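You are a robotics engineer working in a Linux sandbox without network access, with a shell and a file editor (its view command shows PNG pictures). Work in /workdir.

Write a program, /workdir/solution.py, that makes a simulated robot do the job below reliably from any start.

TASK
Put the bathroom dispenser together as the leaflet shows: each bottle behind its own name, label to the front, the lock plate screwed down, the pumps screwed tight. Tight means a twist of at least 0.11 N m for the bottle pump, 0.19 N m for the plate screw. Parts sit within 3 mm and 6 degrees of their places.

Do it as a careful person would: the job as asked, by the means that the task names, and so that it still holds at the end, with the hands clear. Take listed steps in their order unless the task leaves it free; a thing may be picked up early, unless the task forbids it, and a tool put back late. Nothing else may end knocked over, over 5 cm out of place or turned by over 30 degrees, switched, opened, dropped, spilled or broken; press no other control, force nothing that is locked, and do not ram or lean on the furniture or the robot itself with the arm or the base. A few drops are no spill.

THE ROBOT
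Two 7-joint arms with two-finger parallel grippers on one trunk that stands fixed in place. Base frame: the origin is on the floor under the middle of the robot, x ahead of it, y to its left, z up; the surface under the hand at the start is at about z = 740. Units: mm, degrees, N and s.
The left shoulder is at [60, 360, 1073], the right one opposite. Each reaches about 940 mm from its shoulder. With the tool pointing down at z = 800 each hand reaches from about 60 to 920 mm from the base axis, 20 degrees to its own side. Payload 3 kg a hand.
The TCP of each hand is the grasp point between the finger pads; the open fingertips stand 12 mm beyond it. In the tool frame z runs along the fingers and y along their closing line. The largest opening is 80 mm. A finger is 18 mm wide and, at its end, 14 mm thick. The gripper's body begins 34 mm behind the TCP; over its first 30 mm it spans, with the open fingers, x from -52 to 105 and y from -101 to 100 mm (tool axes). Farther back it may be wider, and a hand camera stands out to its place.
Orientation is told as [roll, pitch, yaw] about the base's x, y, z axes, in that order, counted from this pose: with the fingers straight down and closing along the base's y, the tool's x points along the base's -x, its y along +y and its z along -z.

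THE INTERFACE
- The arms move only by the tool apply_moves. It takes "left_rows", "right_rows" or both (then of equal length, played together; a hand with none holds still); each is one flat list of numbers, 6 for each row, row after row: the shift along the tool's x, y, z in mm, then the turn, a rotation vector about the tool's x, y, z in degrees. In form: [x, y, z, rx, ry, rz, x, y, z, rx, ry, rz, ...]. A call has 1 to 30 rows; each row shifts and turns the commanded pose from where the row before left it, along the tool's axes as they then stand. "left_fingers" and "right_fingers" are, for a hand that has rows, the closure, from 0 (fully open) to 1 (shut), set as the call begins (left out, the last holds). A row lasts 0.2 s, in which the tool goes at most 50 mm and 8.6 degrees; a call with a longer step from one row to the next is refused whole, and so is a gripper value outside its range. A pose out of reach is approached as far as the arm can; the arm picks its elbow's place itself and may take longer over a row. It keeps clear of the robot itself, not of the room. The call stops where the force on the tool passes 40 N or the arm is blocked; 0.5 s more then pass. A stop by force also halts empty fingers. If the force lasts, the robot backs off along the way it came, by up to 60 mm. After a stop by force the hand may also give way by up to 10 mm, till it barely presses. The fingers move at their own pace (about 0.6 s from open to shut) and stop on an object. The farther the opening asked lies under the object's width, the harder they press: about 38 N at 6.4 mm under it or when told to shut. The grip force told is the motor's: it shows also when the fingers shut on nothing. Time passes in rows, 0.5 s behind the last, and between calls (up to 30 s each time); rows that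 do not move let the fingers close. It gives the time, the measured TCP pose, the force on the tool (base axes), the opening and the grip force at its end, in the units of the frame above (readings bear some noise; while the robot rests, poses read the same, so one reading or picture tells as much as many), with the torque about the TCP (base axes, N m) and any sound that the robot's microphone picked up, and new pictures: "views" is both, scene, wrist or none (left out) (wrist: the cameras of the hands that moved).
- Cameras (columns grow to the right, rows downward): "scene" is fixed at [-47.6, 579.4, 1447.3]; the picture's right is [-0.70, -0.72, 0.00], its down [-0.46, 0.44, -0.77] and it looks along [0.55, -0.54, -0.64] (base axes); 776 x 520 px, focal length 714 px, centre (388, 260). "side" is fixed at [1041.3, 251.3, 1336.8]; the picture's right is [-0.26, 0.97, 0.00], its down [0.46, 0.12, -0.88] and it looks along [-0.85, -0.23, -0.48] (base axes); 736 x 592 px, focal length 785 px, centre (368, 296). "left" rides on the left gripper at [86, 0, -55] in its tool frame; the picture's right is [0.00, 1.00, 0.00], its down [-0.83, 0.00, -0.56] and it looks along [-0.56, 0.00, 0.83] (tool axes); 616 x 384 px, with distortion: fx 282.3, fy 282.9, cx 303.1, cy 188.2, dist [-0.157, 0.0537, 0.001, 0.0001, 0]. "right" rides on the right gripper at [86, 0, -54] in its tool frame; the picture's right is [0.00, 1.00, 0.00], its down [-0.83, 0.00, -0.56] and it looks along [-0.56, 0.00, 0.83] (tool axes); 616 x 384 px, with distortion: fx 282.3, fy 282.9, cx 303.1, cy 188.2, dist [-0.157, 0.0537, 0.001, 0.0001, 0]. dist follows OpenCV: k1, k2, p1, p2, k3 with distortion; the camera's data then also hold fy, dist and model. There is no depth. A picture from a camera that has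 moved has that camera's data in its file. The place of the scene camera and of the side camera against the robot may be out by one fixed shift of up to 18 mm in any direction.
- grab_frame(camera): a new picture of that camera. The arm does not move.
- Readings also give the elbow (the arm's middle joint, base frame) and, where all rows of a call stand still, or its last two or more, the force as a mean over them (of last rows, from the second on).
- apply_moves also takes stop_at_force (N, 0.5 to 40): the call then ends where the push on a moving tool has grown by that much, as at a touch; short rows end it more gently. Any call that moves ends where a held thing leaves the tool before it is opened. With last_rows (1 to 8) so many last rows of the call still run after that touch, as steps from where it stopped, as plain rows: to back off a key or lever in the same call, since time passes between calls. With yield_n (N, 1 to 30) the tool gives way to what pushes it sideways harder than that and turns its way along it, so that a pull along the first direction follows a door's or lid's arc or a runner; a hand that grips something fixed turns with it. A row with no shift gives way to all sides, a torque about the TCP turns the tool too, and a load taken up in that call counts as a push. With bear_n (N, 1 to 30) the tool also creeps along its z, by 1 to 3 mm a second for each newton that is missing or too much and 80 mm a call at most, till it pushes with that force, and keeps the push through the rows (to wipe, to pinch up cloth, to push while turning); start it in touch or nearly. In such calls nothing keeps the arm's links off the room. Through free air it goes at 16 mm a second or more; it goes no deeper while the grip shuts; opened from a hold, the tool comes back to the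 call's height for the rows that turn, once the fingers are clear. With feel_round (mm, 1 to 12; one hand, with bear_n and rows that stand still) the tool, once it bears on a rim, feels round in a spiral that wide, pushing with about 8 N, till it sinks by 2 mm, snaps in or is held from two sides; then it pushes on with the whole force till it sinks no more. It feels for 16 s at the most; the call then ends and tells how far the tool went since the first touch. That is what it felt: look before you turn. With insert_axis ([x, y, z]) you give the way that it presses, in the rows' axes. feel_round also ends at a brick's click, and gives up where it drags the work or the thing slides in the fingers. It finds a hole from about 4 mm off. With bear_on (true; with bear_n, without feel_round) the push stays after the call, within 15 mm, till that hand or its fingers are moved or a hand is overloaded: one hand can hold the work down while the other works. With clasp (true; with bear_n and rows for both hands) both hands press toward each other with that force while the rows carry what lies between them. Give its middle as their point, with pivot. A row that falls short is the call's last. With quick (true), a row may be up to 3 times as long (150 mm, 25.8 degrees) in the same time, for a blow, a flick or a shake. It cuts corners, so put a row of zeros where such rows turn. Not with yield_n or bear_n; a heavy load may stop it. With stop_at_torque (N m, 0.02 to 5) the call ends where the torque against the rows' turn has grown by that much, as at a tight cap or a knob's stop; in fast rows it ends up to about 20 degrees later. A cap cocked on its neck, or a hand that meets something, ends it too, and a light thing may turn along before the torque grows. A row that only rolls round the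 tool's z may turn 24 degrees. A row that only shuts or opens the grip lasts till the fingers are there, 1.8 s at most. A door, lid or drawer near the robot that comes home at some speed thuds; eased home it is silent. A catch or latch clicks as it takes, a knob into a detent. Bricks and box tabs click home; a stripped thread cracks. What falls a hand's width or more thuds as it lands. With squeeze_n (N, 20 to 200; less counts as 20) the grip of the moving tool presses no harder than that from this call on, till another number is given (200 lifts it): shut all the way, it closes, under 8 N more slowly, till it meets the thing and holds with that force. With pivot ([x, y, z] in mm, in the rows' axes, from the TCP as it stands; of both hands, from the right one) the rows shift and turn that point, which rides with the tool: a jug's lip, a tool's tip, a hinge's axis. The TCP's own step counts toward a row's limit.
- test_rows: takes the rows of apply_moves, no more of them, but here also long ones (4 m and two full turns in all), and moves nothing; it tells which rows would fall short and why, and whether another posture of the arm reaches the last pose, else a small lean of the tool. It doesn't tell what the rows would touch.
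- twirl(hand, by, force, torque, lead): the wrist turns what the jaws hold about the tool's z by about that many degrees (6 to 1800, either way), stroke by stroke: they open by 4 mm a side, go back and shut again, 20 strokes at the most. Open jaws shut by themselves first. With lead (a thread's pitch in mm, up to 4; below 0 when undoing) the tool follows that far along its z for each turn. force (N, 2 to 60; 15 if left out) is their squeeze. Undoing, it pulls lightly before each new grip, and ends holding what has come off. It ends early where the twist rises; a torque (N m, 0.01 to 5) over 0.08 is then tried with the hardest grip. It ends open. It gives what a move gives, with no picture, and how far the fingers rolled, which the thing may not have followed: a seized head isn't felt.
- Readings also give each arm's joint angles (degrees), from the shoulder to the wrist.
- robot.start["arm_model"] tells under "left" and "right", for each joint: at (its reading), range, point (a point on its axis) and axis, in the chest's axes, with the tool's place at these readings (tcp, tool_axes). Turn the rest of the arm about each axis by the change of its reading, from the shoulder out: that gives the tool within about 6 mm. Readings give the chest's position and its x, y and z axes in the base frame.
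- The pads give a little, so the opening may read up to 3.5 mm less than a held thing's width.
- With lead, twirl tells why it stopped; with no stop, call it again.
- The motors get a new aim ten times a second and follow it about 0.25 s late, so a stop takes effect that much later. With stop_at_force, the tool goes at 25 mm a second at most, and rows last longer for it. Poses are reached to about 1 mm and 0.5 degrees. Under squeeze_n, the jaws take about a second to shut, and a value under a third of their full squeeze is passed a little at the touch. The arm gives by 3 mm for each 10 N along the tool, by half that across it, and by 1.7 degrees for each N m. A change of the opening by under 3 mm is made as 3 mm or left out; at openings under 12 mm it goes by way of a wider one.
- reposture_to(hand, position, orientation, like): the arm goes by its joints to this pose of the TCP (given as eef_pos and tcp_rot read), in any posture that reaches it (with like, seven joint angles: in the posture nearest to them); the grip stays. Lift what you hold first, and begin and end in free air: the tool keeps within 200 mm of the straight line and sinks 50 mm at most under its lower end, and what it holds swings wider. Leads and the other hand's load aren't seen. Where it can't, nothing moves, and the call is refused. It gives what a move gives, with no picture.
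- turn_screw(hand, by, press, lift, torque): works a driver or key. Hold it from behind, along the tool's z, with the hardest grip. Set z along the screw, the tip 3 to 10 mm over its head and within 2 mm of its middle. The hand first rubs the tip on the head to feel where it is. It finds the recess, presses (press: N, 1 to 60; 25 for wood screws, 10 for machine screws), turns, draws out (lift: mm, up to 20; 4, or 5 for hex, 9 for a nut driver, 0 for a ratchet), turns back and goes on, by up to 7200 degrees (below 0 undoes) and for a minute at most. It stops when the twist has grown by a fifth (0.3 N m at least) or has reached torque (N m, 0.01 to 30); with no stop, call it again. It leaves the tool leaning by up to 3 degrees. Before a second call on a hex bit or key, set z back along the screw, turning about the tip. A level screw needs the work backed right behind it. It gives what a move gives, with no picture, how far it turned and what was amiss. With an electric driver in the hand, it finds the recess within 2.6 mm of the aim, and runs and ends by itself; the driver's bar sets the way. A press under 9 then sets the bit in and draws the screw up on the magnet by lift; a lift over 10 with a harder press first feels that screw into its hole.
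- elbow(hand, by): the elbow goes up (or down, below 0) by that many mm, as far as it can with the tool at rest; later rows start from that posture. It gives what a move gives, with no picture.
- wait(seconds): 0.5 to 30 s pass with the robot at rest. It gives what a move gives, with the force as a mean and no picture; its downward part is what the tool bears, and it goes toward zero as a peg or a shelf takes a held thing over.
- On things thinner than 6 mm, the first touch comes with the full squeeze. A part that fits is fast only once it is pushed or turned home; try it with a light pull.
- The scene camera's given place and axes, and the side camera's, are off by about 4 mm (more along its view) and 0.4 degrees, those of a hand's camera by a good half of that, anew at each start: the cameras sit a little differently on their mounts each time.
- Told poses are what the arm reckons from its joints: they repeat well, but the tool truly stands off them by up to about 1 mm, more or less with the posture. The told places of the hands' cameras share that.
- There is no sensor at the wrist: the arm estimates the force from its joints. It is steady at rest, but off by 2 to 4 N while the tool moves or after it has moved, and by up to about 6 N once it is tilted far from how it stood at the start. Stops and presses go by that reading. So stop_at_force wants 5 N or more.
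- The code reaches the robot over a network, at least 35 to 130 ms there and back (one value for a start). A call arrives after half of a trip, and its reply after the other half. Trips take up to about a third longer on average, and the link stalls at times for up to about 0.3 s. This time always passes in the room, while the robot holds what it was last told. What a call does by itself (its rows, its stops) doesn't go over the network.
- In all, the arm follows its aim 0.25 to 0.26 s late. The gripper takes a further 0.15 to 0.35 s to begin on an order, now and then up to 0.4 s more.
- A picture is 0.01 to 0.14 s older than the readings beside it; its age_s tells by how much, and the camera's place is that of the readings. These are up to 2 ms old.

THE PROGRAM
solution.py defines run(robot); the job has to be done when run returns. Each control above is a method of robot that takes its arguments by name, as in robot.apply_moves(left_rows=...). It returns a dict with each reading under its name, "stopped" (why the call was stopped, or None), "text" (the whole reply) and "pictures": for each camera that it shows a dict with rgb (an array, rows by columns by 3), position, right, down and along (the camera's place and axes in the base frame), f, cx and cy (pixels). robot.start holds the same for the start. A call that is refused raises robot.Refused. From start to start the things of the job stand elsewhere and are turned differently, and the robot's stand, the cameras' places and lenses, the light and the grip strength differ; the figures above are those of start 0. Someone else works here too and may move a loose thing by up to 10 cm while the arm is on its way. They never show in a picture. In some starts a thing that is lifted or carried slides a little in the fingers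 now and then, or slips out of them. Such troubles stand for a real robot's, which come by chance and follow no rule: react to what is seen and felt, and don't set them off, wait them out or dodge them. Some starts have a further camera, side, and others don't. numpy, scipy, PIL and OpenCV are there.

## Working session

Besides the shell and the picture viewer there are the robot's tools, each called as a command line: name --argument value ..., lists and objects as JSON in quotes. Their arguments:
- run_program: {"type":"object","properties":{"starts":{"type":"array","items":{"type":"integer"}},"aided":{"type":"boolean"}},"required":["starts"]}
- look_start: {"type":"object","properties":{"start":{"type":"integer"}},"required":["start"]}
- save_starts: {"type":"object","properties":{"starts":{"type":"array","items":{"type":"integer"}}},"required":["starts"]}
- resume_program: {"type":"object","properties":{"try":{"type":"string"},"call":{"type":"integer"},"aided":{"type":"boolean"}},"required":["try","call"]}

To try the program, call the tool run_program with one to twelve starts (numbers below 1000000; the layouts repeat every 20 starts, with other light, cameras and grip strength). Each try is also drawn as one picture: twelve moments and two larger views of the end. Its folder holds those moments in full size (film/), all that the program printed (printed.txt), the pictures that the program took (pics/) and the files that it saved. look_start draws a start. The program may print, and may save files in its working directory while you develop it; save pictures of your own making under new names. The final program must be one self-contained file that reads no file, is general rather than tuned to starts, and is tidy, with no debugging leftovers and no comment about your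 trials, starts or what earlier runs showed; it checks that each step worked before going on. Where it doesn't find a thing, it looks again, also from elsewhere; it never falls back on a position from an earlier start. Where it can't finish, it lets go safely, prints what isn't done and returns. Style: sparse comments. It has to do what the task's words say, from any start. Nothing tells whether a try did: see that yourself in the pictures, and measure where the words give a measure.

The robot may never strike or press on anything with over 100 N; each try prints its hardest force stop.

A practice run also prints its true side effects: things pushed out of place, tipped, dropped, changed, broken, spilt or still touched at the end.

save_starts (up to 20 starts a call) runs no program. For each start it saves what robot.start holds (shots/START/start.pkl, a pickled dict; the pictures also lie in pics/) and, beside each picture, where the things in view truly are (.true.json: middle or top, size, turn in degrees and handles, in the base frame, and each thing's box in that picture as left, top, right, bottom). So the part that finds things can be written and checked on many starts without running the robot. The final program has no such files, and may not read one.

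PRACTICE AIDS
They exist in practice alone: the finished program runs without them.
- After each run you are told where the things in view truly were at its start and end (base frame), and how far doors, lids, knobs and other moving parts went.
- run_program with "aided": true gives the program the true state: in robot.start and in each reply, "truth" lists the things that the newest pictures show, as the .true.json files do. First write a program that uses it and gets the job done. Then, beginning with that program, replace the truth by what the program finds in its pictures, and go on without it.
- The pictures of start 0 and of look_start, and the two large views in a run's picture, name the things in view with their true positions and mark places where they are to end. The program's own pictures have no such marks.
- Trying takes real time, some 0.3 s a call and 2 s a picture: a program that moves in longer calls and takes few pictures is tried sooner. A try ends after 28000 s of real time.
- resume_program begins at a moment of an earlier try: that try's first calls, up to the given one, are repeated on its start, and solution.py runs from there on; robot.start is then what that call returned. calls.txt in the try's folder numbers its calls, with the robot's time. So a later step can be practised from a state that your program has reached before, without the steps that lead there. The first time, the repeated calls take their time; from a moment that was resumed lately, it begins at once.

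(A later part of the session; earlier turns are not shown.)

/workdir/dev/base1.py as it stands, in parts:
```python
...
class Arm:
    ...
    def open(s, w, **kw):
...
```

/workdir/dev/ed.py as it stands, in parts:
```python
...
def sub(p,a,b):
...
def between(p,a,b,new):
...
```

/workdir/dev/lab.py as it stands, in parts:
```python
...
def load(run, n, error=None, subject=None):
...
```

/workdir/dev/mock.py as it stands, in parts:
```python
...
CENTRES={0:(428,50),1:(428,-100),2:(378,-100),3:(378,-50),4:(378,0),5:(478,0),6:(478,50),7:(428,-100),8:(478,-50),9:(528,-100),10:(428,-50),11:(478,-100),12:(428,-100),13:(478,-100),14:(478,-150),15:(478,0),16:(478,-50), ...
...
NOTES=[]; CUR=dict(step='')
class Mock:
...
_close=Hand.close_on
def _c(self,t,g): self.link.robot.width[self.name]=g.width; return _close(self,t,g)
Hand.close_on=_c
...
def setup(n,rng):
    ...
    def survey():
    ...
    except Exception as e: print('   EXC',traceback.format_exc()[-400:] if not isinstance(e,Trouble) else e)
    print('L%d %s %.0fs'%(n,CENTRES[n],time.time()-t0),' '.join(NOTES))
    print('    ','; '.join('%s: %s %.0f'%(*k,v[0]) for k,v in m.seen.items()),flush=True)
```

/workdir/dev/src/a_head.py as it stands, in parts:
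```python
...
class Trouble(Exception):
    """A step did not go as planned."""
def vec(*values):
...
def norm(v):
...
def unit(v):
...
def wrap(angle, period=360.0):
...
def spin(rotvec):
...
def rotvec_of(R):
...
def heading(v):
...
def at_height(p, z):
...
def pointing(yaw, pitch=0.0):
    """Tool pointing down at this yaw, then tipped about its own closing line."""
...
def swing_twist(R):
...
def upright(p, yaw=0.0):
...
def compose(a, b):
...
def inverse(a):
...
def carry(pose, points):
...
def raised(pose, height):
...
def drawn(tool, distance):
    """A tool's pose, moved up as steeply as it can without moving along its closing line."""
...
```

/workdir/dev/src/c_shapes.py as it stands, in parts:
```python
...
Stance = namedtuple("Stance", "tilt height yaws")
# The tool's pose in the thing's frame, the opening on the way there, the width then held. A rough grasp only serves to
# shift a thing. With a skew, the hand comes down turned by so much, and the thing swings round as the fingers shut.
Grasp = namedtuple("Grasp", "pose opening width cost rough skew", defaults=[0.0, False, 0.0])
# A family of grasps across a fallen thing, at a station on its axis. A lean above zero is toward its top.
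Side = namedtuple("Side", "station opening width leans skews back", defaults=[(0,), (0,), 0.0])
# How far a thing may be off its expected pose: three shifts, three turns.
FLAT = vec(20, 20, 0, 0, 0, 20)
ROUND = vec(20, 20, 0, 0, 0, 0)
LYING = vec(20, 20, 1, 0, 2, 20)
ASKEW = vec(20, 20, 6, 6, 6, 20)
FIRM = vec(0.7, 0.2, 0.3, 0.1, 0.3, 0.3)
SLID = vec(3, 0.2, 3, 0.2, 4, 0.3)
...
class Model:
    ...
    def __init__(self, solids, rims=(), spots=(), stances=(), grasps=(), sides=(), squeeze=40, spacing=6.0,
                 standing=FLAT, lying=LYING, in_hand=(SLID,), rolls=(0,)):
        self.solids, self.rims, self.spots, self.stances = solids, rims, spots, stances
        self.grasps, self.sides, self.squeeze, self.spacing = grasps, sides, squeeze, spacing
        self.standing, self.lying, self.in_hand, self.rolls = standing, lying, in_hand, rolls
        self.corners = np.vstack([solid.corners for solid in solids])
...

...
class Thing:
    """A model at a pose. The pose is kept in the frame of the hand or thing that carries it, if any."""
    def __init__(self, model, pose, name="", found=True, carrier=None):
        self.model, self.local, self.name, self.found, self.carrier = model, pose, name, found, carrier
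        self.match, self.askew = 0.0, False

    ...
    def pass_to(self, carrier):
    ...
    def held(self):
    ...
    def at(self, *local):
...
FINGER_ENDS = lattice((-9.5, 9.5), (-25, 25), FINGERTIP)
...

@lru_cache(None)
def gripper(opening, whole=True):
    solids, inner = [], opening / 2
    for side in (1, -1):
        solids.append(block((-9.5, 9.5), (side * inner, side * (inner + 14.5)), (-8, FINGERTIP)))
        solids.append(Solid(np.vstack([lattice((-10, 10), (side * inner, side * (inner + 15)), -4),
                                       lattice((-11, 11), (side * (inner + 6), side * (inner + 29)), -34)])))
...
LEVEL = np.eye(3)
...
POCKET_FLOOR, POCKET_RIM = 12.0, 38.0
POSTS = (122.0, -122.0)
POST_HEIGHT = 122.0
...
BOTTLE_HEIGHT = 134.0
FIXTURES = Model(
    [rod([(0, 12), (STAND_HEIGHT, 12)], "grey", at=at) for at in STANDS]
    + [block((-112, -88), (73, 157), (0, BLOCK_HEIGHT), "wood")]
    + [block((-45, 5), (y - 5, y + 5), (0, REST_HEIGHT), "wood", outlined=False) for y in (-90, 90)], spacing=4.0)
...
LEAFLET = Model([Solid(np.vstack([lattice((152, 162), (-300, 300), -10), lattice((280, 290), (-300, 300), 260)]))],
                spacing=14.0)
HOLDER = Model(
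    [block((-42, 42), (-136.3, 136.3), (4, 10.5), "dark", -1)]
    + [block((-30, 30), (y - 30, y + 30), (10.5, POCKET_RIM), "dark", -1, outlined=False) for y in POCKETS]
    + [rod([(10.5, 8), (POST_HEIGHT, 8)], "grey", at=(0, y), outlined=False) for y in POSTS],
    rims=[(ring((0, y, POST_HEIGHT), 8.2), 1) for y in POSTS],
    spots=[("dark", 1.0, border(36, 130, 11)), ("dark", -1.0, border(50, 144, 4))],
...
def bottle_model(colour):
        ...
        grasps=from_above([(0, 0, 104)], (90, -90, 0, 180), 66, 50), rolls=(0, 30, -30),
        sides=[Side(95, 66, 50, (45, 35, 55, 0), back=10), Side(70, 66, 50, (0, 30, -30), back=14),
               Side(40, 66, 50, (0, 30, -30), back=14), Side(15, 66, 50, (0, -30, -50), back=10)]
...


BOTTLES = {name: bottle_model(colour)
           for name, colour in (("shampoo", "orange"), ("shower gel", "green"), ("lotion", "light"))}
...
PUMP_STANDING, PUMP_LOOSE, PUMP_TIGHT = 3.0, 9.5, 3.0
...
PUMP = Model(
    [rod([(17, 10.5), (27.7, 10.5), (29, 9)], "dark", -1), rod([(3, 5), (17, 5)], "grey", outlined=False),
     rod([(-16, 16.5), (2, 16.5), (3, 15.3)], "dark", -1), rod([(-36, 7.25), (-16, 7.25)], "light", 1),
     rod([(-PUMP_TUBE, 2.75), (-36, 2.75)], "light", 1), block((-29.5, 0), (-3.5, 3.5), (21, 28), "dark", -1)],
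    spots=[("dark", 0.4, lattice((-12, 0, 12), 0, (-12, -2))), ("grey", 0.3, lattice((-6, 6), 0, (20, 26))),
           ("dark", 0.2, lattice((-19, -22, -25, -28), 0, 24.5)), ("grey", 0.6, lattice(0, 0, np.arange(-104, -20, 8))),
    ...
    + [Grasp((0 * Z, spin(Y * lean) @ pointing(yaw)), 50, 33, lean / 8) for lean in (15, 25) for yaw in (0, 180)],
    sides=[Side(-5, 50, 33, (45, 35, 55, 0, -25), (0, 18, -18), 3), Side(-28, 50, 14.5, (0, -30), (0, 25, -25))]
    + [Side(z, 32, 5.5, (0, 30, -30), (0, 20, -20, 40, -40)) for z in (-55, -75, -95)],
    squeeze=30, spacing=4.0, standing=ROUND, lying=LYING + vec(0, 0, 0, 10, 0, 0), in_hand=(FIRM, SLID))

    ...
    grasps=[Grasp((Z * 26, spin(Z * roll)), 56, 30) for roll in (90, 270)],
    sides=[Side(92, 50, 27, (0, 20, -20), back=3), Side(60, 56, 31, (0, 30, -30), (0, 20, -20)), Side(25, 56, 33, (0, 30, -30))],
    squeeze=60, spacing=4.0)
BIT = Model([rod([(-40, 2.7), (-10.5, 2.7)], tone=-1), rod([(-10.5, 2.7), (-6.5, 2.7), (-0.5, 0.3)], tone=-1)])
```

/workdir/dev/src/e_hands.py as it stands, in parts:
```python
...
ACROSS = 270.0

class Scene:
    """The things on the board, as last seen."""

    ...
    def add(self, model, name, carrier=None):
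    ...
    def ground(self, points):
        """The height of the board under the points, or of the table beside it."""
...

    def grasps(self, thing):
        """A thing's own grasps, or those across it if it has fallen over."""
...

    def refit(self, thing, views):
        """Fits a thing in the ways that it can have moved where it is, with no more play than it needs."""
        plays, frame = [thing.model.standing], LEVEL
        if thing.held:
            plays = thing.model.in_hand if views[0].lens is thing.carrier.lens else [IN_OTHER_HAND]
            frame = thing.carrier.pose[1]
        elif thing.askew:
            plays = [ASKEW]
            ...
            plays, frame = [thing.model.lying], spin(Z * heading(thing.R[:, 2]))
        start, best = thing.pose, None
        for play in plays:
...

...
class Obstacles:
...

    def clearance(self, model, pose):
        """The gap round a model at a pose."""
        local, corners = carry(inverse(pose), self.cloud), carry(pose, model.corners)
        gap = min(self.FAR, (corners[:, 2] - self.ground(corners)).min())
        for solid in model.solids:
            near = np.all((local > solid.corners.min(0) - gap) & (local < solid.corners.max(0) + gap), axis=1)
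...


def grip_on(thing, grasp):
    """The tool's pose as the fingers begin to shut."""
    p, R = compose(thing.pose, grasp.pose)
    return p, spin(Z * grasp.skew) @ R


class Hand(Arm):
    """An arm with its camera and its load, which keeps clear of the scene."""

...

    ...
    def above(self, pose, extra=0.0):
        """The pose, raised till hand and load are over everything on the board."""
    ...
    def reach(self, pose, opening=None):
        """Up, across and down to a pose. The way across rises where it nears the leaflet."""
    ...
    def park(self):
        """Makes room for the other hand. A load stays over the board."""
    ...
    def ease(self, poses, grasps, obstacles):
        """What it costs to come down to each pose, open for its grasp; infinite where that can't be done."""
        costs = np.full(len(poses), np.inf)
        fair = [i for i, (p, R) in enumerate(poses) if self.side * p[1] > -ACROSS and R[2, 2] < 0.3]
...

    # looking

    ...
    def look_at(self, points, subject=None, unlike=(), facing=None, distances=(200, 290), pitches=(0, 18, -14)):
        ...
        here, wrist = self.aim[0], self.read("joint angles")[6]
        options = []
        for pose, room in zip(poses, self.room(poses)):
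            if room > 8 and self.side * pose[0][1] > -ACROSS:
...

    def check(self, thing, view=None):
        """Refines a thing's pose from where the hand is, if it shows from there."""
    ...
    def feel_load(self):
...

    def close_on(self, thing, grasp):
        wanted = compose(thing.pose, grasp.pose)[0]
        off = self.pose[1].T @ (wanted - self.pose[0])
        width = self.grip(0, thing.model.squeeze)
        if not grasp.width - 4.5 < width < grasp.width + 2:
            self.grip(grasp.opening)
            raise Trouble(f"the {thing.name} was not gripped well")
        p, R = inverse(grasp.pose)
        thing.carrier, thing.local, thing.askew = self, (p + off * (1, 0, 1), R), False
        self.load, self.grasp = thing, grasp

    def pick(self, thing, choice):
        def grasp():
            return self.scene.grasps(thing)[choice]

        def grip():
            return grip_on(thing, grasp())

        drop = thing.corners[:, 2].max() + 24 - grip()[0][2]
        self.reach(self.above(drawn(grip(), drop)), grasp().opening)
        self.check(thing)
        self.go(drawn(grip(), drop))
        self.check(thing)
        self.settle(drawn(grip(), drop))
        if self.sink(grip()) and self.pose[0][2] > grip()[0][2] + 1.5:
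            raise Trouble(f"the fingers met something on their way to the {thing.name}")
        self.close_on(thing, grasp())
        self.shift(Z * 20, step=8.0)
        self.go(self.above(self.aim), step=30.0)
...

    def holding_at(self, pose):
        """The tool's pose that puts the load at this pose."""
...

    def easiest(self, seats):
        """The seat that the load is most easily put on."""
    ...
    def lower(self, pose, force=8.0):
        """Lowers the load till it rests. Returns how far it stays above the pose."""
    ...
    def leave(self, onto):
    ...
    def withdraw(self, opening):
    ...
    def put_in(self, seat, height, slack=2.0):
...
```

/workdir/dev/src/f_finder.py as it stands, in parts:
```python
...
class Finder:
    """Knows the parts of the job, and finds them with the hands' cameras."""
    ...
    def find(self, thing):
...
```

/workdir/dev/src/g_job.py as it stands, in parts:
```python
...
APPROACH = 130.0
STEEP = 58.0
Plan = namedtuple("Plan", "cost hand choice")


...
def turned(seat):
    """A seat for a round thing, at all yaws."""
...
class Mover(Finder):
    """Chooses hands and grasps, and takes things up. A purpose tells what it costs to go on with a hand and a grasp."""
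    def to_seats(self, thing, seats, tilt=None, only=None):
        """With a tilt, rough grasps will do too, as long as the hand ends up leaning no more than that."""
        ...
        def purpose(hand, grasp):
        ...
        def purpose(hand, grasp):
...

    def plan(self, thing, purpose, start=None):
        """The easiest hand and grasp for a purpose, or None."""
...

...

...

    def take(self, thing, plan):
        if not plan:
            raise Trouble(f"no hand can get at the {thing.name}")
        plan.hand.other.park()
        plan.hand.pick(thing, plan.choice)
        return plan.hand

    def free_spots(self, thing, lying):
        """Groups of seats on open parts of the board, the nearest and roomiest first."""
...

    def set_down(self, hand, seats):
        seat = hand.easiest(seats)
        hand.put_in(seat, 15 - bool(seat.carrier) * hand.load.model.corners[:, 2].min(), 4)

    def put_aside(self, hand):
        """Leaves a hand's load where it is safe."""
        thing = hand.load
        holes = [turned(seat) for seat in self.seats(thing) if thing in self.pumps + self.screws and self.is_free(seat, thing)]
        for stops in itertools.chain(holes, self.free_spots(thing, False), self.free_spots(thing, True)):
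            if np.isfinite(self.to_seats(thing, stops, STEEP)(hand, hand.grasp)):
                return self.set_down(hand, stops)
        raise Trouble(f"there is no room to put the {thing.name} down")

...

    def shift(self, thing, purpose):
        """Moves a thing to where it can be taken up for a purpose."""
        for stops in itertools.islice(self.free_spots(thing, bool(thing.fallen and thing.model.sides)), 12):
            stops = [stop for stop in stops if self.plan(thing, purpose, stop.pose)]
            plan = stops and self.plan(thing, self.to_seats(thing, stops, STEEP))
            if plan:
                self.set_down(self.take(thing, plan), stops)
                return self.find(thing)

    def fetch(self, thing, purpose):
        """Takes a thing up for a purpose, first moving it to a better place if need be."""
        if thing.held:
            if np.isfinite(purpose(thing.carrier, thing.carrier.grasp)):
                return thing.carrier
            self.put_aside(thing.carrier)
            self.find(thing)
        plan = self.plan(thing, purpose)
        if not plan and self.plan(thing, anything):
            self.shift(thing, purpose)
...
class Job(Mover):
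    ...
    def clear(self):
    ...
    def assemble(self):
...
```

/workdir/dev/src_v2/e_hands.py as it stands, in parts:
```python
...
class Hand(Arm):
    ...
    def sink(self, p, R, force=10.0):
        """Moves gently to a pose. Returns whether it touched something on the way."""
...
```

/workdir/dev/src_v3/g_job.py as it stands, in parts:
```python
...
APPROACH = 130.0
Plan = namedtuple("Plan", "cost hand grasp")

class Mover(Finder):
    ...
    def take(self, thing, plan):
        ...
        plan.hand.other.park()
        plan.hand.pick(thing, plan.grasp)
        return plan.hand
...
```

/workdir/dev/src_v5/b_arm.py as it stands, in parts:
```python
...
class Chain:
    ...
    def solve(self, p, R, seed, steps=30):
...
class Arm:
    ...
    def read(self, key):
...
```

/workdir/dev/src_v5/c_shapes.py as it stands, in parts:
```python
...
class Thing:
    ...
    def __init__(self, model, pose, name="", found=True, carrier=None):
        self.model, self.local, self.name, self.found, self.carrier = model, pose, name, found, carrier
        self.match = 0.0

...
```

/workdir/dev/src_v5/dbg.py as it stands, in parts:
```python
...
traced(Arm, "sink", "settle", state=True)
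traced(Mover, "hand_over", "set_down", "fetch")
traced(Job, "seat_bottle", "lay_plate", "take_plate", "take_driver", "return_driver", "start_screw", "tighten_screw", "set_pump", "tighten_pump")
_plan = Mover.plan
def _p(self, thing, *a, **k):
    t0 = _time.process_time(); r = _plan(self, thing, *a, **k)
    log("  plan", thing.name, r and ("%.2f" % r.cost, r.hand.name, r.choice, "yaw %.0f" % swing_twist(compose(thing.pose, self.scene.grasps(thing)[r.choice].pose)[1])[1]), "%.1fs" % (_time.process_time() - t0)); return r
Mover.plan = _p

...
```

View /workdir/viz/m1.png

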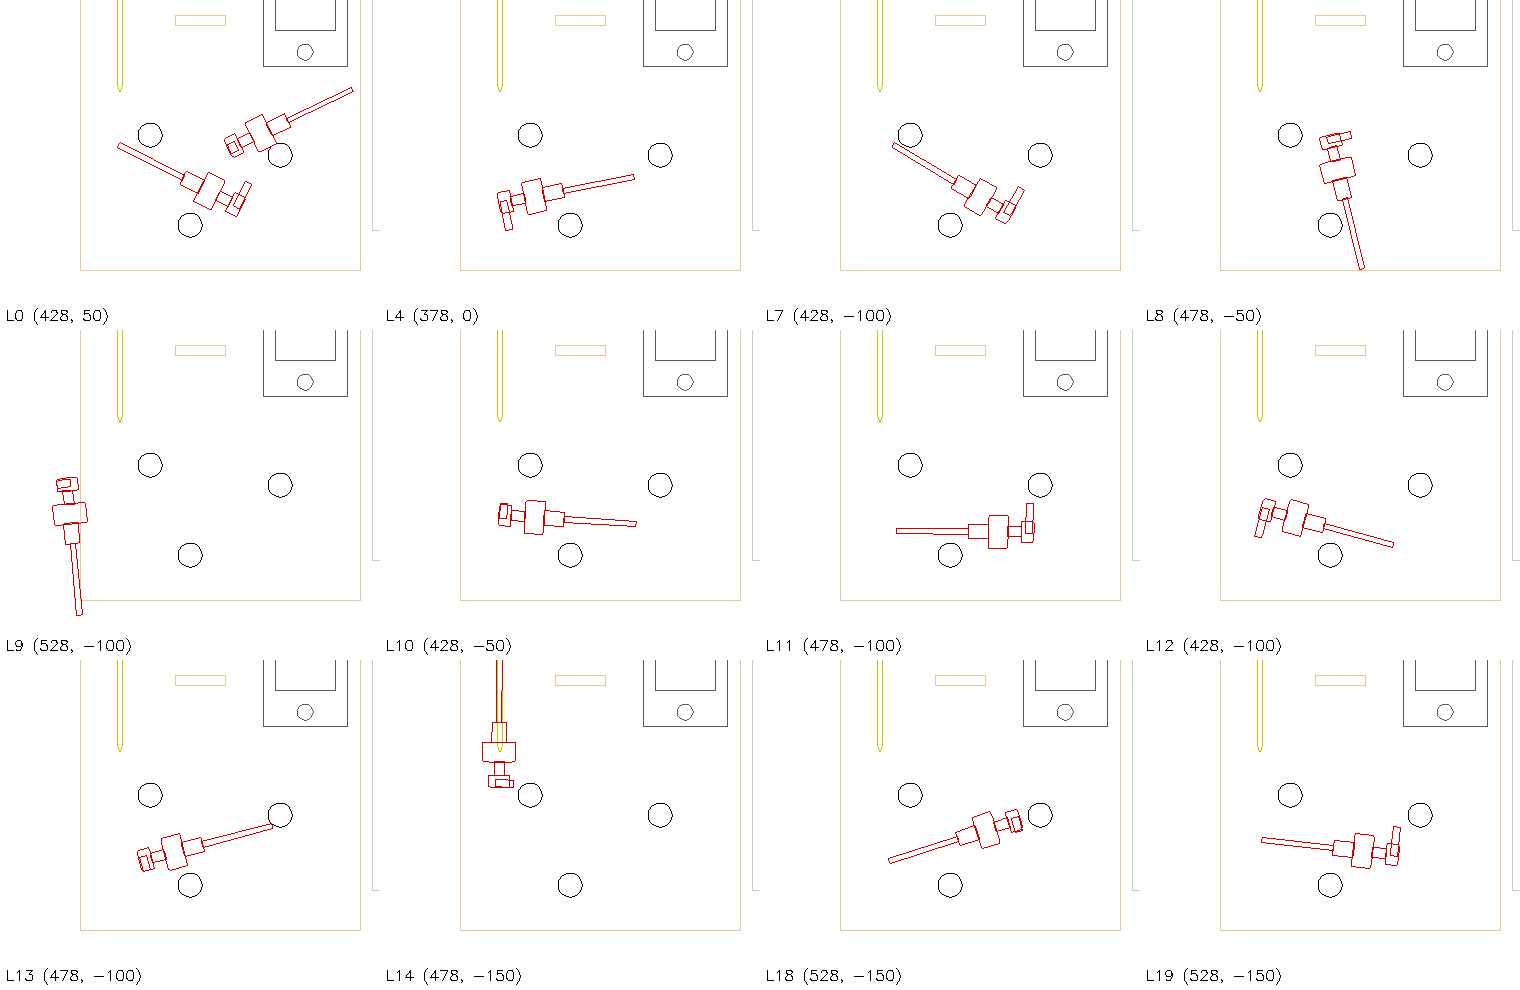

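```bash
cd /workdir; cat > dev/t19.py <<'EOF'
import sys; argv=sys.argv; sys.argv=['x']
exec(open('/workdir/dev/mock.py').read())
D=pickle.load(open('/workdir/dev/pumps.pkl','rb'))
for k,(B,standing,lying) in D.items():
    if not lying: continue
    n=int(k.split('start')[1])%20; B=at_height(B,750)
    T={tuple(t['centre']):t for f in glob.glob(f'/workdir/shots/{n}/pics/*.true.json') for t in (lambda J: J if isinstance(J,list) else J['things'])(json.load(open(f))) if 'pump' in t['name'] and t['tilt']>30}
    print('L%d'%n,[(vec(*c)-B,t['yaw'],t['tilt']) for c,t in T.items()],[Thing(PUMP,p).middle-B for p in lying])
    ob=Obstacles([Thing(FIXTURES,upright(B)),Thing(HOLDER,upright(B+(85,0,0))),Thing(LEAFLET,upright(B))])
    for pose in lying:
        t=Thing(PUMP,pose); h=heading(t.R[:,2]); res=[]
        for z in list(range(-104,-40,4))+[-26,-6,22]:
            for skew in range(-60,61,10):
                for half in (0,180):
                  for lean in (0,20,-20):
                    R=spin(Z*(h+skew))@spin(Y*lean)@pointing(half); p=t.at(0,0,z); op=24 if z<-40 else 44
                    g=min(ob.clearance(gripper(op),(p+Z*u,R)) for u in (2,30))
                    res.append((round(g,1),z,skew,half,lean))
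        for sk in (0,20,40,60):
            print('   ',sk,max((r for r in res if abs(r[2])<=sk),key=lambda r:(r[0],-abs(r[2]))),end='')
        print()
EOF
timeout 570 python3 dev/t19.py 2>&1 | sed 's/np.float64//g; s/array//g'| cut -c1-220
```

```text
L0 [(([ -37., -241.,   14.]), 63.0, 90), (([  73., -195.,   15.]), -65.0, 90)] [([ -37.46, -241.91,   20.88]), ([  70.64, -189.48,   10.01])]
    0 ((-0.1), -64, 0, 0, 0)    20 ((1.3), 22, 20, 0, 0)    40 ((1.3), 22, 20, 0, 0)    60 ((1.3), 22, 20, 0, 0)
    0 ((0.5), 22, 0, 0, 20)    20 ((4.1), -80, -20, 180, -20)    40 ((8.0), -72, -40, 180, -20)    60 ((8.0), -72, -40, 180, -20)
L4 [(([ -33., -266.,   14.]), -79.0, 90)] [([ -32.32, -265.85,   13.66])]
    0 ((12.1), 22, 0, 180, 20)    20 ((17.0), 22, 10, 0, 20)    40 ((17.0), 22, 10, 0, 20)    60 ((17.0), 22, 10, 0, 20)
L7 [(([ -24., -245.,   14.]), 59.0, 90)] [([ -24.68, -245.  ,   13.51])]
    0 ((-0.9), -100, 0, 0, 0)    20 ((4.4), 22, -20, 0, 20)    40 ((4.4), 22, -20, 0, 20)    60 ((4.4), 22, -20, 0, 20)
L8 [(([ -20., -272.,   14.]), -166.0, 90)] [([ -10.49, -271.12,   11.83])]
    0 ((0.8), -104, 0, 0, -20)    20 ((8.9), -104, -20, 180, -20)    40 ((8.9), -104, -20, 180, -20)    60 ((8.9), -104, -20, 180, -20)
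L9 [] [([-148.35, -287.1 ,   13.49])]
    0 ((26.8), -104, 0, 0, -20)    20 ((30.0), -104, -10, 0, -20)    40 ((30.0), -104, -10, 0, -20)    60 ((30.0), -104, -10, 0, -20)
L10 [(([ -33., -266.,   14.]), -94.0, 90)] [([ -32.38, -257.77,    9.22])]
    0 ((3.1), 22, 0, 0, 20)    20 ((9.5), 22, 20, 0, 20)    40 ((9.8), 22, 30, 0, 20)    60 ((9.8), 22, 30, 0, 20)
L11 [(([ -15., -265.,   14.]), 90.0, 90)] [([ -14.51, -265.51,   13.49])]
    0 ((2.7), -6, 0, 0, 0)    20 ((10.5), -104, 20, 0, -20)    40 ((10.5), -104, 20, 0, -20)    60 ((10.5), -104, 20, 0, -20)
L12 [(([ -36., -273.,   14.]), -105.0, 90)] [([ -34.37, -272.49,   13.36])]
    0 ((-0.2), -72, 0, 0, 20)    20 ((2.2), 22, 20, 0, 20)    40 ((7.2), 22, 40, 0, 20)    60 ((7.2), 22, 40, 0, 20)
L13 [(([ -13., -260.,   14.]), -75.0, 90)] [([ -13.55, -255.26,    9.28])]
    0 ((2.5), 22, 0, 0, 20)    20 ((3.4), 22, 10, 0, 20)    40 ((3.4), 22, 10, 0, 20)    60 ((3.4), 22, 10, 0, 20)
L14 [] [([ -98.26, -129.32,    8.74])]
    0 ((29.2), -104, 0, 180, -20)    20 ((30.0), -104, -10, 0, 0)    40 ((30.0), -104, -10, 0, 0)    60 ((30.0), -104, -10, 0, 0)
L18 [(([ -26., -244.,   14.]), 108.0, 90)] [([ -24.66, -251.73,   22.07])]
    0 ((16.4), -104, 0, 180, -20)    20 ((16.4), -104, 0, 180, -20)    40 ((16.4), -104, 0, 180, -20)    60 ((16.4), -104, 0, 180, -20)
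L19 [(([ -27., -253.,   14.]), 84.0, 90)] [([ -29.15, -251.64,   13.15])]
    0 ((1.8), -104, 0, 0, -20)    20 ((8.1), -104, 20, 0, -20)    40 ((9.0), -100, 30, 180, -20)    60 ((9.0), -100, 30, 180, -20)
```

```bash
cd /workdir; cat > dev/t19.py <<'EOF'
import sys; argv=sys.argv; sys.argv=['x']
exec(open('/workdir/dev/mock.py').read())
CASES={0:[(-37,-241,63),(73,-195,-65)],4:[(-33,-266,-79)],7:[(-24,-245,59)],8:[(-20,-272,-166)],10:[(-33,-266,-94)],11:[(-15,-265,90)],12:[(-36,-273,-105)],13:[(-13,-260,-75)],18:[(-26,-244,108)],19:[(-27,-253,84)]}
def pump_pose(B,x,y,yaw,roll=115):
    R=spin(Z*(yaw-90))@spin(Y*90)@spin(Z*roll); return B+(x,y,16.5)+R[:,2]*39.5,R
if __name__=='__main__':
 for n in map(int,argv[1:]):
    m,job=setup(n,np.random.default_rng(0)); job.survey(); B=job.board.p
    ob=Obstacles([job.scene.fixtures,job.holder,job.scene.leaflet]); fl=Obstacles([],job.scene.ground)
    for c in CASES[n]:
        t=Thing(PUMP,pump_pose(B,*c)); h=heading(t.R[:,2]); C=[]
        for z in list(range(-111,-44,6))+[-27,-12,-5,2,22,30]:
            for skew in range(-40,41,10):
                S=spin(Z*skew); p=t.at(0,0,z)
                sw=min(ob.clearance(PUMP,(p+spin(Z*skew*f)@(t.p-p),spin(Z*skew*f)@t.R)) for f in (0.5,1))
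                if sw<0 and skew: continue
                for half in (0,180):
                  for lean in range(-60,61,15):
                    R=spin(Z*(h+skew))@spin(Y*lean)@pointing(half); op=24 if z<-40 else 44; q=p-R[:,2]*4
                    g=ob.clearance(gripper(op),(q,R))
                    if g>0: g=min(g,ob.clearance(gripper(op),(q+Z*30,R)),ob.clearance(gripper(op),(q+Z*60,R)))
                    if g>0 and fl.clearance(gripper(op),(q,R))>0: C.append((round(float(g),1),z,skew,half,lean,(q,R)))
        rooms=job.right.room([c[-1] for c in C]) if C else []
        ok=[c[:-1] for c,r in zip(C,rooms) if r>3]
        print('L%d'%n,c,len(C),len(ok))
        for name,f in (('head',lambda z:z>10),('collar',lambda z:-20<z<10),('tube',lambda z:z<-20)):
            print('    ',name,[max((r for r in ok if abs(r[2])<=sk and f(r[1])),default=None) for sk in (0,20,40)],flush=True)
EOF
(timeout 570 python3 dev/t19.py 0 4 7 8 10 > /tmp/o1 2>&1 & timeout 570 python3 dev/t19.py 11 12 13 18 19 > /tmp/o2 2>&1; wait); cat /tmp/o1 /tmp/o2 | cut -c1-220
```

```text
L0 (-37, -241, 63) 5 5
     head [None, None, (3.6, 22, 30, 0, 0)]
     collar [None, None, (1.3, -5, 30, 180, 15)]
     tube [(1.7, -111, 0, 180, -60), (1.7, -111, 0, 180, -60), (1.7, -111, 0, 180, -60)]
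L0 (73, -195, -65) 22 22
     head [(1.7, 30, 0, 0, 0), (1.7, 30, 0, 0, 0), (1.7, 30, 0, 0, 0)]
     collar [None, None, None]
     tube [None, (4.7, -105, -20, 180, 0), (9.3, -75, -30, 180, -15)]
L4 (-33, -266, -79) 111 15
     head [None, None, None]
     collar [None, None, None]
     tube [(1.3, -93, 0, 0, 0), (5.0, -87, -10, 0, 0), (5.0, -87, -10, 0, 0)]
L7 (-24, -245, 59) 13 13
     head [(7.9, 30, 0, 0, 45), (7.9, 30, 0, 0, 45), (9.8, 30, -30, 0, 45)]
     collar [None, None, (1.8, 2, 40, 0, 0)]
     tube [None, None, None]
L8 (-20, -272, -166) 59 59
     head [None, (2.3, 22, 20, 180, -15), (2.3, 22, 20, 180, -15)]
     collar [None, None, None]
     tube [(20.9, -111, 0, 180, -60), (20.9, -111, 0, 180, -60), (20.9, -111, 0, 180, -60)]
L10 (-33, -266, -94) 110 6
     head [None, None, None]
     collar [None, None, (3.5, 2, 40, 0, 45)]
     tube [(2.1, -87, 0, 180, 0), (2.1, -69, 10, 180, -15), (2.1, -69, 10, 180, -15)]
L11 (-15, -265, 90) 90 43
     head [None, None, None]
     collar [(2.3, -12, 0, 0, 0), (2.3, -12, 0, 0, 0), (2.3, -12, 0, 0, 0)]
     tube [None, (15.5, -111, 20, 180, -15), (15.5, -111, 20, 180, -15)]
L12 (-36, -273, -105) 89 2
     head [None, None, None]
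     collar [None, None, (5.7, 2, 40, 0, 45)]
     tube [None, None, None]
L13 (-13, -260, -75) 34 26
     head [(5.3, 30, 0, 0, 15), (6.7, 30, 20, 180, 15), (6.7, 30, 20, 180, 15)]
     collar [None, None, None]
     tube [None, (3.8, -63, -10, 0, 0), (3.8, -63, -10, 0, 0)]
L18 (-26, -244, 108) 148 83
     head [None, None, None]
     collar [None, (0.6, -12, 20, 0, 0), (0.6, -12, 20, 0, 0)]
     tube [(17.4, -111, 0, 0, -15), (18.2, -111, 10, 180, -45), (19.2, -111, 30, 180, -45)]
L19 (-27, -253, 84) 140 59
     head [None, (0.3, 22, 10, 180, -15), (0.3, 22, 10, 180, -15)]
     collar [(1.4, 2, 0, 180, 0), (6.5, 2, 10, 180, 0), (6.5, 2, 10, 180, 0)]
     tube [(4.2, -111, 0, 180, -15), (7.6, -111, 10, 180, -15), (14.0, -111, 30, 180, -60)]
```

```bash
cd /workdir; cat > dev/t20.py <<'EOF'
import sys; argv=sys.argv; sys.argv=['x']
exec(open('/workdir/dev/t19.py').read().split("if __name__")[0].replace("argv=sys.argv;",""))
for n in map(int,argv[1:]):
    m,job=setup(n,np.random.default_rng(0)); job.survey(); B=job.board.p
    ob=Obstacles([job.scene.fixtures,job.holder,job.scene.leaflet]); fl=Obstacles([],job.scene.ground)
    for c in CASES[n]:
        t=Thing(PUMP,pump_pose(B,*c)); h=heading(t.R[:,2]); C=[]
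        for z in (-6,):
            for skew in range(-90,90,6):
                p=t.at(0,0,z)
                for half in (0,180):
                  for lean in range(-60,61,10):
                   for dx in (-4,0,4):
                    R=spin(Z*(h+skew))@spin(Y*lean)@pointing(half); op=48; q=p-R[:,2]*5+R[:,0]*dx
                    g=ob.clearance(gripper(op),(q,R))
                    if g>0: g=min(g,ob.clearance(gripper(op),(q+Z*30,R)),ob.clearance(gripper(op),(q+Z*60,R)))
                    if g>0 and fl.clearance(gripper(op),(q,R))>0: C.append((round(float(g),1),skew,half,lean,dx,(q,R)))
        rooms=job.right.room([c[-1] for c in C]) if C else []
        ok=[c[:-1] for c,r in zip(C,rooms) if r>3]
        print('L%d'%n,c,len(C),len(ok),'any',max((c[:-1] for c in C),default=None),[max((r for r in ok if abs(r[1])<=sk),default=None) for sk in (30,50,90)],flush=True)
if argv[1]=='0':
    print(np.degrees(job.right.chain.low),np.degrees(job.right.chain.high))
    for r in (240,260,280,300,320,350):
        P=[(vec(60+r,-360,766),pointing(y)) for y in (0,90,-90,180)]; p,R=(np.array(v) for v in zip(*P))
        q,room,_=job.right.chain.solve(p,R,np.array([job.right.seed(*x) for x in P])); print(r,room,q[0])
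EOF
(timeout 570 python3 dev/t20.py 0 4 7 8 10 > /tmp/o1 2>&1 & timeout 570 python3 dev/t20.py 11 12 13 18 19 > /tmp/o2 2>&1; wait); cat /tmp/o1 /tmp/o2 | cut -c1-220
```

```text
L0 (-37, -241, 63) 7 7 any (4.2, 30, 180, 10, 4) [(4.2, 30, 180, 10, 4), (4.2, 30, 180, 10, 4), (4.2, 30, 180, 10, 4)]
L0 (73, -195, -65) 0 0 any None [None, None, None]
L4 (-33, -266, -79) 54 2 any (8.7, -6, 0, 50, -4) [None, None, (0.4, -72, 0, 10, 4)]
L7 (-24, -245, 59) 12 12 any (4.3, 36, 0, 10, 4) [(2.6, 30, 180, 10, -4), (4.3, 36, 0, 10, 4), (4.3, 36, 0, 10, 4)]
L8 (-20, -272, -166) 7 7 any (2.2, -78, 0, 10, -4) [None, None, (2.2, -78, 0, 10, -4)]
L10 (-33, -266, -94) 41 0 any (7.0, 12, 0, 50, -4) [None, None, None]
[-164.  -99. -164.    6. -164.  -33. -209.] [164.  99. 164. 174. 164. 179. 119.]
240 [-1. -1. -1. -1.] [ -0.    10.52   0.02 174.     0.03 -10.31  -0.03]
260 [-1. -1. -1. -1.] [  0.01  11.79  -0.01 174.    -0.    -8.26  -0.01]
280 [0.67 0.65 0.67 0.65] [  0.02  12.56  -0.01 173.33  -0.    -5.89  -0.  ]
300 [3.82 3.8  3.81 3.79] [  0.01  13.35  -0.01 170.18  -0.01  -3.54  -0.  ]
320 [7.03 7.01 7.02 7.  ] [  0.01  14.31  -0.01 166.97  -0.02  -1.29   0.  ]
350 [11.95 11.93 11.94 11.92] [  0.01  16.    -0.01 162.05  -0.02   1.95   0.01]
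L11 (-15, -265, 90) 37 37 any (5.6, -54, 0, 50, -4) [(4.8, 6, 0, 0, 4), (5.4, -48, 0, 50, -4), (5.6, -54, 0, 50, -4)]
L12 (-36, -273, -105) 56 6 any (8.4, 24, 0, 50, -4) [None, (1.6, 42, 0, 50, -4), (1.6, 42, 0, 50, -4)]
L13 (-13, -260, -75) 0 0 any None [None, None, None]
L18 (-26, -244, 108) 13 8 any (4.4, -72, 180, -10, -4) [None, None, (4.4, -72, 180, -10, -4)]
L19 (-27, -253, 84) 10 10 any (4.4, 12, 180, 0, 4) [(4.4, 12, 180, 0, 4), (4.4, 12, 180, 0, 4), (4.4, 12, 180, 0, 4)]
```

```bash
cd /workdir; cat > /tmp/p3.py <<'EOF'
exec(open('/workdir/dev/ed.py').read())
A,C,H,F,G='a_head.py','c_shapes.py','e_hands.py','f_finder.py','g_job.py'
between(C,"# The tool's pose in the thing's frame, the opening","FIRM = vec(",'''# The tool's pose in the thing's frame, the opening on the way there, the width then held. A rough grasp only serves to
# shift a thing. Where the shutting fingers drag the thing into line, `start` is the tool's pose before that.
Grasp = namedtuple("Grasp", "pose opening width cost rough start", defaults=[0.0, False, None])
# Grasps across a fallen thing, at a station on its axis and drawn back from it. A lean above zero is toward its top.
Side = namedtuple("Side", "station opening width leans back", defaults=[(0,), 0.0])
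# How far a thing may be off its expected pose: three shifts, three turns.
FLAT = vec(20, 20, 0, 0, 0, 20)
ROUND = vec(20, 20, 0, 0, 0, 0)
ASKEW = vec(20, 20, 8, 8, 8, 20)
''')
sub(C,"standing=FLAT, lying=LYING, in_hand","standing=FLAT, in_hand")
sub(C,"self.standing, self.lying, self.in_hand, self.rolls = standing, lying, in_hand, rolls","self.standing, self.in_hand, self.rolls = standing, in_hand, rolls")
sub(C,"self.match, self.askew = 0.0, False","self.match = 0.0")
sub(C," lying=LYING + vec(0, 0, 0, 10, 0, 0),","")
between(C,"        sides=[Side(95, 66","\n\n\nBOTTLES",'''        sides=[Side(95, 66, 50, (45, 35, 55), 10), Side(60, 66, 50, (0, 25, -25), 14), Side(25, 66, 50, (0, -25), 14)])''')
between(C,"    sides=[Side(-5, 50","    squeeze=30, spacing=4.0",'''    sides=[Side(-5, 50, 33, (45, 35, 55, 0), 3)],
''')
between(C,"sides=[Side(92, 50, 27","squeeze=60","sides=[Side(92, 50, 27, (0, 20, -20), 1)], ")
between(H,"    def grasps(self, thing):","    def refit(",'''    def across(self, thing, side):
        """The grasps at one station of a fallen thing."""
        roll = heading(thing.R.T @ -Z)
        if thing.model in BOTTLES.values():
            roll -= wrap(roll, 90)
        rolled = spin(Z * roll)
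        for lean, half in itertools.product(side.leans, (0, 180)):
            R = rolled @ leaning(lean, half)
            p = Z * side.station - R[:, 2] * side.back
            ends = carry(compose(thing.pose, (p, R)), FINGER_ENDS)
            p += thing.R[2] * max(0, 0.6 + (self.ground(ends) - ends[:, 2]).max())
            yield Grasp((p, R), side.opening, side.width, abs(lean) / 40, True)

    def grasps(self, thing):
        if thing.fallen and thing.model.sides:
            return [grasp for side in thing.model.sides for grasp in self.across(thing, side)]
        return thing.model.grasps

    def snatches(self, thing):
        """Grasps that start beside or askew of a hemmed-in thing, which the fingers then drag into line."""
        obstacles, cloud, grasps = self.obstacles(thing), carry(thing.pose, thing.model.cloud), []
        aside, ends = unit(np.cross(Z, thing.R[:, 2])), thing.model.corners[:, 2]
        for station, skew, offset in itertools.product(np.arange(ends.min(), ends.max() + 2, 6), range(-40, 41, 10), range(-30, 31, 10)):
            pivot, ghosts = thing.at(0, 0, station), []
            for share in (0.5, 1):
                S = spin(Z * skew * share)
                ghosts.append(Thing(thing.model, (pivot + share * offset * aside + S @ (thing.p - pivot), S @ thing.R)))
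            if all(obstacles.clearance(thing.model, raised(ghost.pose, 5)) > 0 for ghost in ghosts) or not (skew or offset):
                for grasp in self.across(ghosts[1], Side(station, 0, 0, (0, 20, -20, 40, -40), 4)):
                    tool = compose(ghosts[1].pose, grasp.pose)
                    local = carry(inverse(tool), cloud)
                    opening = 10 * int(np.abs(local[np.abs(local[:, 0]) < 14, 1]).max(initial=40) / 5 + 2)
                    cost = grasp.cost + abs(skew) / 40 + abs(offset) / 40 + (station > ends.max() - 20) + (station < ends.min() + 5)
                    if opening <= 80:
                        grasps.append(grasp._replace(opening=opening, cost=cost, start=compose(inverse(thing.pose), tool)))
        return grasps

''')
sub(H,'''class Scene:''','''@lru_cache(None)
def leaning(lean, half):
    return spin(Y * (90 + lean)) @ spin(Z * half)


class Scene:''')
sub(H,'''        plays, frame = [thing.model.standing], LEVEL
''','''        plays, frame = [FLAT if thing.fallen else thing.model.standing], LEVEL
''')
between(H,"        elif thing.askew:","        start, best = thing.pose","")
between(H,"def grip_on(","class Hand(Arm)",'''def grip_on(thing, grasp):
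    """The tool's pose as the fingers begin to shut."""
    return compose(thing.pose, grasp.start or grasp.pose)


''')
between(H,"        costs = np.full(len(poses), np.inf)","    # looking",'''        costs, fair = np.full(len(poses), np.inf), {}
        for i, ((p, R), grasp) in enumerate(zip(poses, grasps)):
            gap = Obstacles.FAR if self.side * p[1] > -ACROSS and R[2, 2] < 0.3 else 0
            for height in (4, 15, 35, 70):
                if gap > 2:
                    gap = min(gap, obstacles.clearance(gripper(grasp.opening), drawn((p, R), height), height))
            if gap > 2:
                fair[i] = ramp(-self.side * p[1], 0, ACROSS) + 4 * ramp(-gap, -10, -2)
        if fair:
            ends, top = [poses[i] for i in fair], self.scene.ceiling + 110
            rooms = self.room(ends + [(at_height(p, max(p[2] + 30, top)), R) for p, R in ends]).reshape(2, -1).min(0)
            costs[list(fair)] = np.where(rooms > 3, list(fair.values()) + 1.5 * ramp(-rooms, -18, -3), np.inf)
        return costs

''')
sub(H,'''    def clearance(self, model, pose):
        """The gap round a model at a pose."""
        local, corners = carry(inverse(pose), self.cloud), carry(pose, model.corners)
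        gap = min(self.FAR, (corners[:, 2] - self.ground(corners)).min())
''','''    def clearance(self, model, pose, lift=None):
        """The gap round a model at a pose. If it has been lifted from a place that it fits in, the ground does not count."""
        local, corners = carry(inverse(pose), self.cloud), carry(pose, model.corners)
        gap = min(self.FAR, (corners[:, 2] - self.ground(corners)).min())
        if lift and gap > lift - 1:
            gap = self.FAR
''')
between(H,"    def close_on(self","    def holding_at(",'''    def close_on(self, thing, grasp):
        off = self.pose[1].T @ (grip_on(thing, grasp)[0] - self.pose[0])
        width = self.grip(0, thing.model.squeeze)
        if not (3 < width < grasp.opening - 5 if grasp.start else grasp.width - 4.5 < width < grasp.width + 2):
            self.grip(grasp.opening)
            raise Trouble(f"the {thing.name} was not gripped well")
        p, R = inverse(grasp.pose)
        thing.carrier, thing.local = self, (p + off * (1, 0, 1), R)
        self.load, self.grasp = thing, grasp._replace(width=grasp.width or width)

    def pick(self, thing, grasp):
        def over():
            return drawn(grip_on(thing, grasp), drop)

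        drop = thing.corners[:, 2].max() + 24 - grip_on(thing, grasp)[0][2]
        self.reach(self.above(over()), grasp.opening)
        self.check(thing)
        self.go(over())
        self.check(thing)
        self.settle(over())
        if self.sink(grip_on(thing, grasp)) and self.pose[0][2] > grip_on(thing, grasp)[0][2] + 1.5:
            raise Trouble(f"the fingers met something on their way to the {thing.name}")
        self.close_on(thing, grasp)
        self.shift(Z * 20, step=8.0)
        self.go(self.above(self.aim), step=30.0)
        self.feel_load()

''')
between(G,"    def plan(self","    def take(self",'''    def plan(self, thing, purpose, start=None, grasps=None):
        """The easiest hand and grasp for a purpose, or None."""
        ghost, obstacles = Thing(thing.model, start or thing.pose), self.scene.obstacles(thing)
        grasps = [grasp for grasp in grasps or self.scene.grasps(ghost) if -grip_on(ghost, grasp)[1][2, 2] > 0.5]
        tools, itself, best = [grip_on(ghost, grasp) for grasp in grasps], Obstacles([ghost]), Plan(np.inf, None, None)
        for hand in self.hands:
            if not hand.load:
                costs = hand.ease(tools, grasps, obstacles) + [grasp.cost for grasp in grasps]
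                for i in np.argsort(costs):
                    if costs[i] < best.cost and itself.clearance(gripper(grasps[i].opening), tools[i]) > 1:
                        best = min(best, Plan(costs[i] + purpose(hand, grasps[i]), hand, grasps[i]), key=lambda plan: plan.cost)
        return best if best.hand else None

''')
sub(G,'"cost hand choice"','"cost hand grasp"')
sub(G,"plan.hand.pick(thing, plan.choice)","plan.hand.pick(thing, plan.grasp)")
between(G,"    def set_down(self","    def put_aside(self",'''    def set_down(self, hand, seats):
        thing, seat = hand.load, hand.easiest(seats)
        if seat.carrier:
            return hand.put_in(seat, 15 - thing.model.corners[:, 2].min(), 4)
        hand.other.park()
        hand.reach(raised(hand.holding_at(seat.pose), 25))
        hand.lower(seat.pose)
        hand.leave(None)
        thing.pose, thing.found = seat.pose, not seat.lies
        hand.withdraw(min(80, hand.width + 18))

''')
between(G,"    def shift(self","    def fetch(self",'''    def shift(self, thing, purpose):
        """Moves a thing to where it can be taken up for a purpose."""
        lying = bool(thing.fallen and thing.model.sides)
        grasps = self.scene.grasps(thing) + (self.scene.snatches(thing) if lying else [])
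        obstacles, tools = self.scene.obstacles(thing), [grip_on(thing, grasp) for grasp in grasps]
        costs = np.min([hand.ease(tools, grasps, obstacles) for hand in self.hands], axis=0) + [grasp.cost for grasp in grasps]
        grasps = [grasps[i] for i in np.argsort(costs)[:80] if np.isfinite(costs[i])]
        options = []
        for stops in itertools.islice(self.free_spots(thing, lying), 16 if grasps else 0):
            onward = {stop: self.plan(thing, purpose, stop.pose) for stop in stops}
            stops = [stop for stop in stops if onward[stop] and onward[stop].cost < EASY + len(options) * 0]
            plan = stops and self.plan(thing, self.to_seats(thing, stops, STEEP), grasps=grasps)
            if plan:
                self.set_down(self.take(thing, plan), stops)
                return self.find(thing)

''')
sub(G,"        options = []\n        for stops in itertools.islice(self.free_spots(thing, lying)","        for stops in itertools.islice(self.free_spots(thing, lying)")
sub(G," + len(options) * 0","")
sub(G,"STEEP = 58.0\n","STEEP = 58.0\nEASY = 6.5\n")
sub(G,"if not plan and self.plan(thing, anything):","if not plan:")
s=open(D+'dbg.py').read()
s=s.replace('''r.hand.name, r.choice, "yaw %.0f" % swing_twist(compose(thing.pose, self.scene.grasps(thing)[r.choice].pose)[1])[1]), "%.1fs" % (_time.process_time() - t0)); return r''','''r.hand.name, describe(thing, r.grasp)), "%.1fs" % (_time.process_time() - t0)); return r''')
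s=s.replace('''    t0 = _time.process_time(); r = _plan(self, thing, *a, **k)
''','''    t0 = _time.process_time(); r = _plan(self, thing, *a, **k)
    if len(a) > 1: return r
''')
s=s.replace("_plan = Mover.plan\n",'''def describe(thing, g):
    p, R = grip_on(thing, g); s = "yaw %.0f" % swing_twist(R)[1]
    if g.rough: s += " z%.0f lean%.0f open%.0f" % (g.pose[0][2], np.degrees(np.arcsin(-g.pose[1][2, 2])), g.opening)
    if g.start: s += " skew%.0f off%.0f" % (norm(rotvec_of(g.start[1] @ g.pose[1].T)), norm(g.start[0] - g.pose[0]))
    return s
_plan = Mover.plan
''').replace('traced(Mover, "hand_over", "set_down", "fetch")','traced(Mover, "hand_over", "set_down", "fetch", "shift", "stand_up", "put_aside")')
open(D+'dbg.py','w').write(s)
EOF
python3 /tmp/p3.py; cat > dev/t17.py <<'EOF'
# feasibility of picking up lying pumps
import sys; argv=sys.argv; sys.argv=['x']
exec(open('/workdir/dev/t19.py').read().split("if __name__")[0].replace("argv=sys.argv;",""))
exec("def describe"+open('/workdir/dev/src/dbg.py').read().split("def describe")[1].split("_plan =")[0])
def assembled(job):
    job.survey()
    for b in job.bottles: b.pose=job.holder.seat(0,job.pocket[b],POCKET_FLOOR).pose; b.pass_to(job.holder); job.done.add(b)
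    job.plate.pose=job.holder.seat(0,0,POST_HEIGHT).pose; job.plate.pass_to(job.holder); job.done.add(job.plate)
    for s,y in zip(job.screws,POSTS): s.pose=job.plate.seat(0,y,9).pose; job.screw_in[y]=s; job.done.add(s)
def _spot(self,t,*a): t.found=True; return True
Finder.spot=_spot
_t0=Mover.take
def _tk(self,t,plan):
    if plan and plan.grasp.rough: NOTES.append('[%s gap %.1f]'%(describe(t,plan.grasp),min(self.scene.obstacles(t).clearance(gripper(plan.grasp.opening),drawn(grip_on(t,plan.grasp),h),h) for h in (1,15,35,70))))
    return _t0(self,t,plan)
Mover.take=_tk
TRIES=1
if __name__=='__main__':
  for n in map(int,argv[1:]):
    m,job=setup(n,np.random.default_rng(0)); assembled(job); NOTES.clear(); t0=time.time()
    for p,c in zip(job.pumps[1:],CASES[n]): p.carrier=None; p.pose=pump_pose(job.board.p,*c,roll=float(os.environ.get('ROLL',115)))
    try: job.assemble()
    except Exception as e: print('   EXC',traceback.format_exc()[-600:])
    print('L%d %s %.0fs'%(n,CENTRES[n],time.time()-t0),' '.join(NOTES))
    print('    ','; '.join('%s: %s %.0f'%(*k,v[0]) for k,v in m.seen.items() if 'load hits' not in k[1]),flush=True)
EOF
sed -i 's/self.link.robot.width\[self.name\]=g.width;/self.link.robot.width[self.name]=g.width or 6;/' dev/mock.py
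(timeout 570 python3 dev/t17.py 0 4 7 8 10 > /tmp/o1 2>&1 & timeout 570 python3 dev/t17.py 11 12 13 18 19 > /tmp/o2 2>&1; wait); cat /tmp/o1 /tmp/o2 | cut -c1-420
```

```text
Could not put a pump on the shower gel bottle: no hand can get at the pump.
L0 (428, 50) 11s pump:l0.6
     
Could not put a pump on the shampoo bottle: no hand can get at the pump.
L4 (378, 0) 20s pump:r0.0 pump:l0.8
     
Could not put a pump on the shampoo bottle: no hand can get at the pump.
L7 (428, -100) 17s pump:r0.0 pump:r2.6
     
Could not put a pump on the shampoo bottle: no hand can get at the pump.
L8 (478, -50) 18s pump:r0.0 pump:r0.7
     
Could not put a pump on the shampoo bottle: no hand can get at the pump.
L10 (428, -50) 18s pump:r0.0 pump:l1.1
     
Could not put a pump on the shampoo bottle: no hand can get at the pump.
L11 (478, -100) 18s pump:r0.0 pump:r0.9
     
Could not put a pump on the shampoo bottle: no hand can get at the pump.
L12 (428, -100) 17s pump:r0.0 pump:r2.6
     
Could not put a pump on the shampoo bottle: no hand can get at the pump.
L13 (478, -100) 16s pump:r0.0 pump:r0.9
     
Could not put a pump on the shampoo bottle: no hand can get at the pump.
L18 (528, -150) 20s pump:r0.0 pump:r0.1
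     
Could not put a pump on the shampoo bottle: no hand can get at the pump.
L19 (528, -150) 19s pump:r0.0 pump:r0.1
     
```

```bash
cd /workdir; cat > /tmp/d.py <<'EOF'
import sys; sys.argv=['x']
exec(open('/workdir/dev/t17.py').read().split("if __name__=='__main__':\n  for")[0])
n=18
m,job=setup(n,np.random.default_rng(0)); assembled(job); t=job.pumps[1]; t.carrier=None; t.pose=pump_pose(job.board.p,*CASES[n][0])
job.pumps[0].found=job.pumps[2].found=False
t0=time.time(); G=job.scene.snatches(t); print(len(G),time.time()-t0)
ob=job.scene.obstacles(t); c=job.right.ease([grip_on(t,g) for g in G],G,ob); print(np.isfinite(c).sum(),time.time()-t0)
b=job.bottles[0]; seat=b.seat(0,0,BOTTLE_HEIGHT+PUMP_LOOSE); pur=job.to_seats(t,turned(seat),STEEP)
for stops in itertools.islice(job.free_spots(t,True),8):
    print(stops[0].middle-job.board.p,len(stops),[(lambda p:p and round(p.cost,1))(job.plan(t,pur,s.pose)) for s in stops],[(lambda p:p and round(p.cost,1))(job.plan(t,anything,s.pose)) for s in stops])
EOF
python3 /tmp/d.py | sed 's/np.float64//g'
```

```text
0 8.121625661849976
0 8.12209177017212
[-45.   -90.    13.75] 2 [None, None] [None, (1.6)]
[-90.   -90.    13.75] 1 [None] [None]
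[   0.   -180.     13.75] 5 [None, None, None, None, None] [None, None, None, None, None]
[-45.   -45.    13.75] 4 [None, None, None, None] [None, None, None, None]
[   0.   -225.     13.75] 5 [None, None, None, None, None] [None, None, None, None, None]
[ -90.   -270.     13.75] 1 [(1.4)] [(1.4)]
[   0.   -135.     13.75] 6 [None, None, None, None, None, None] [None, None, None, None, None, None]
[ -45.   -135.     13.75] 4 [None, None, None, None] [None, (1.8), None, None]
```

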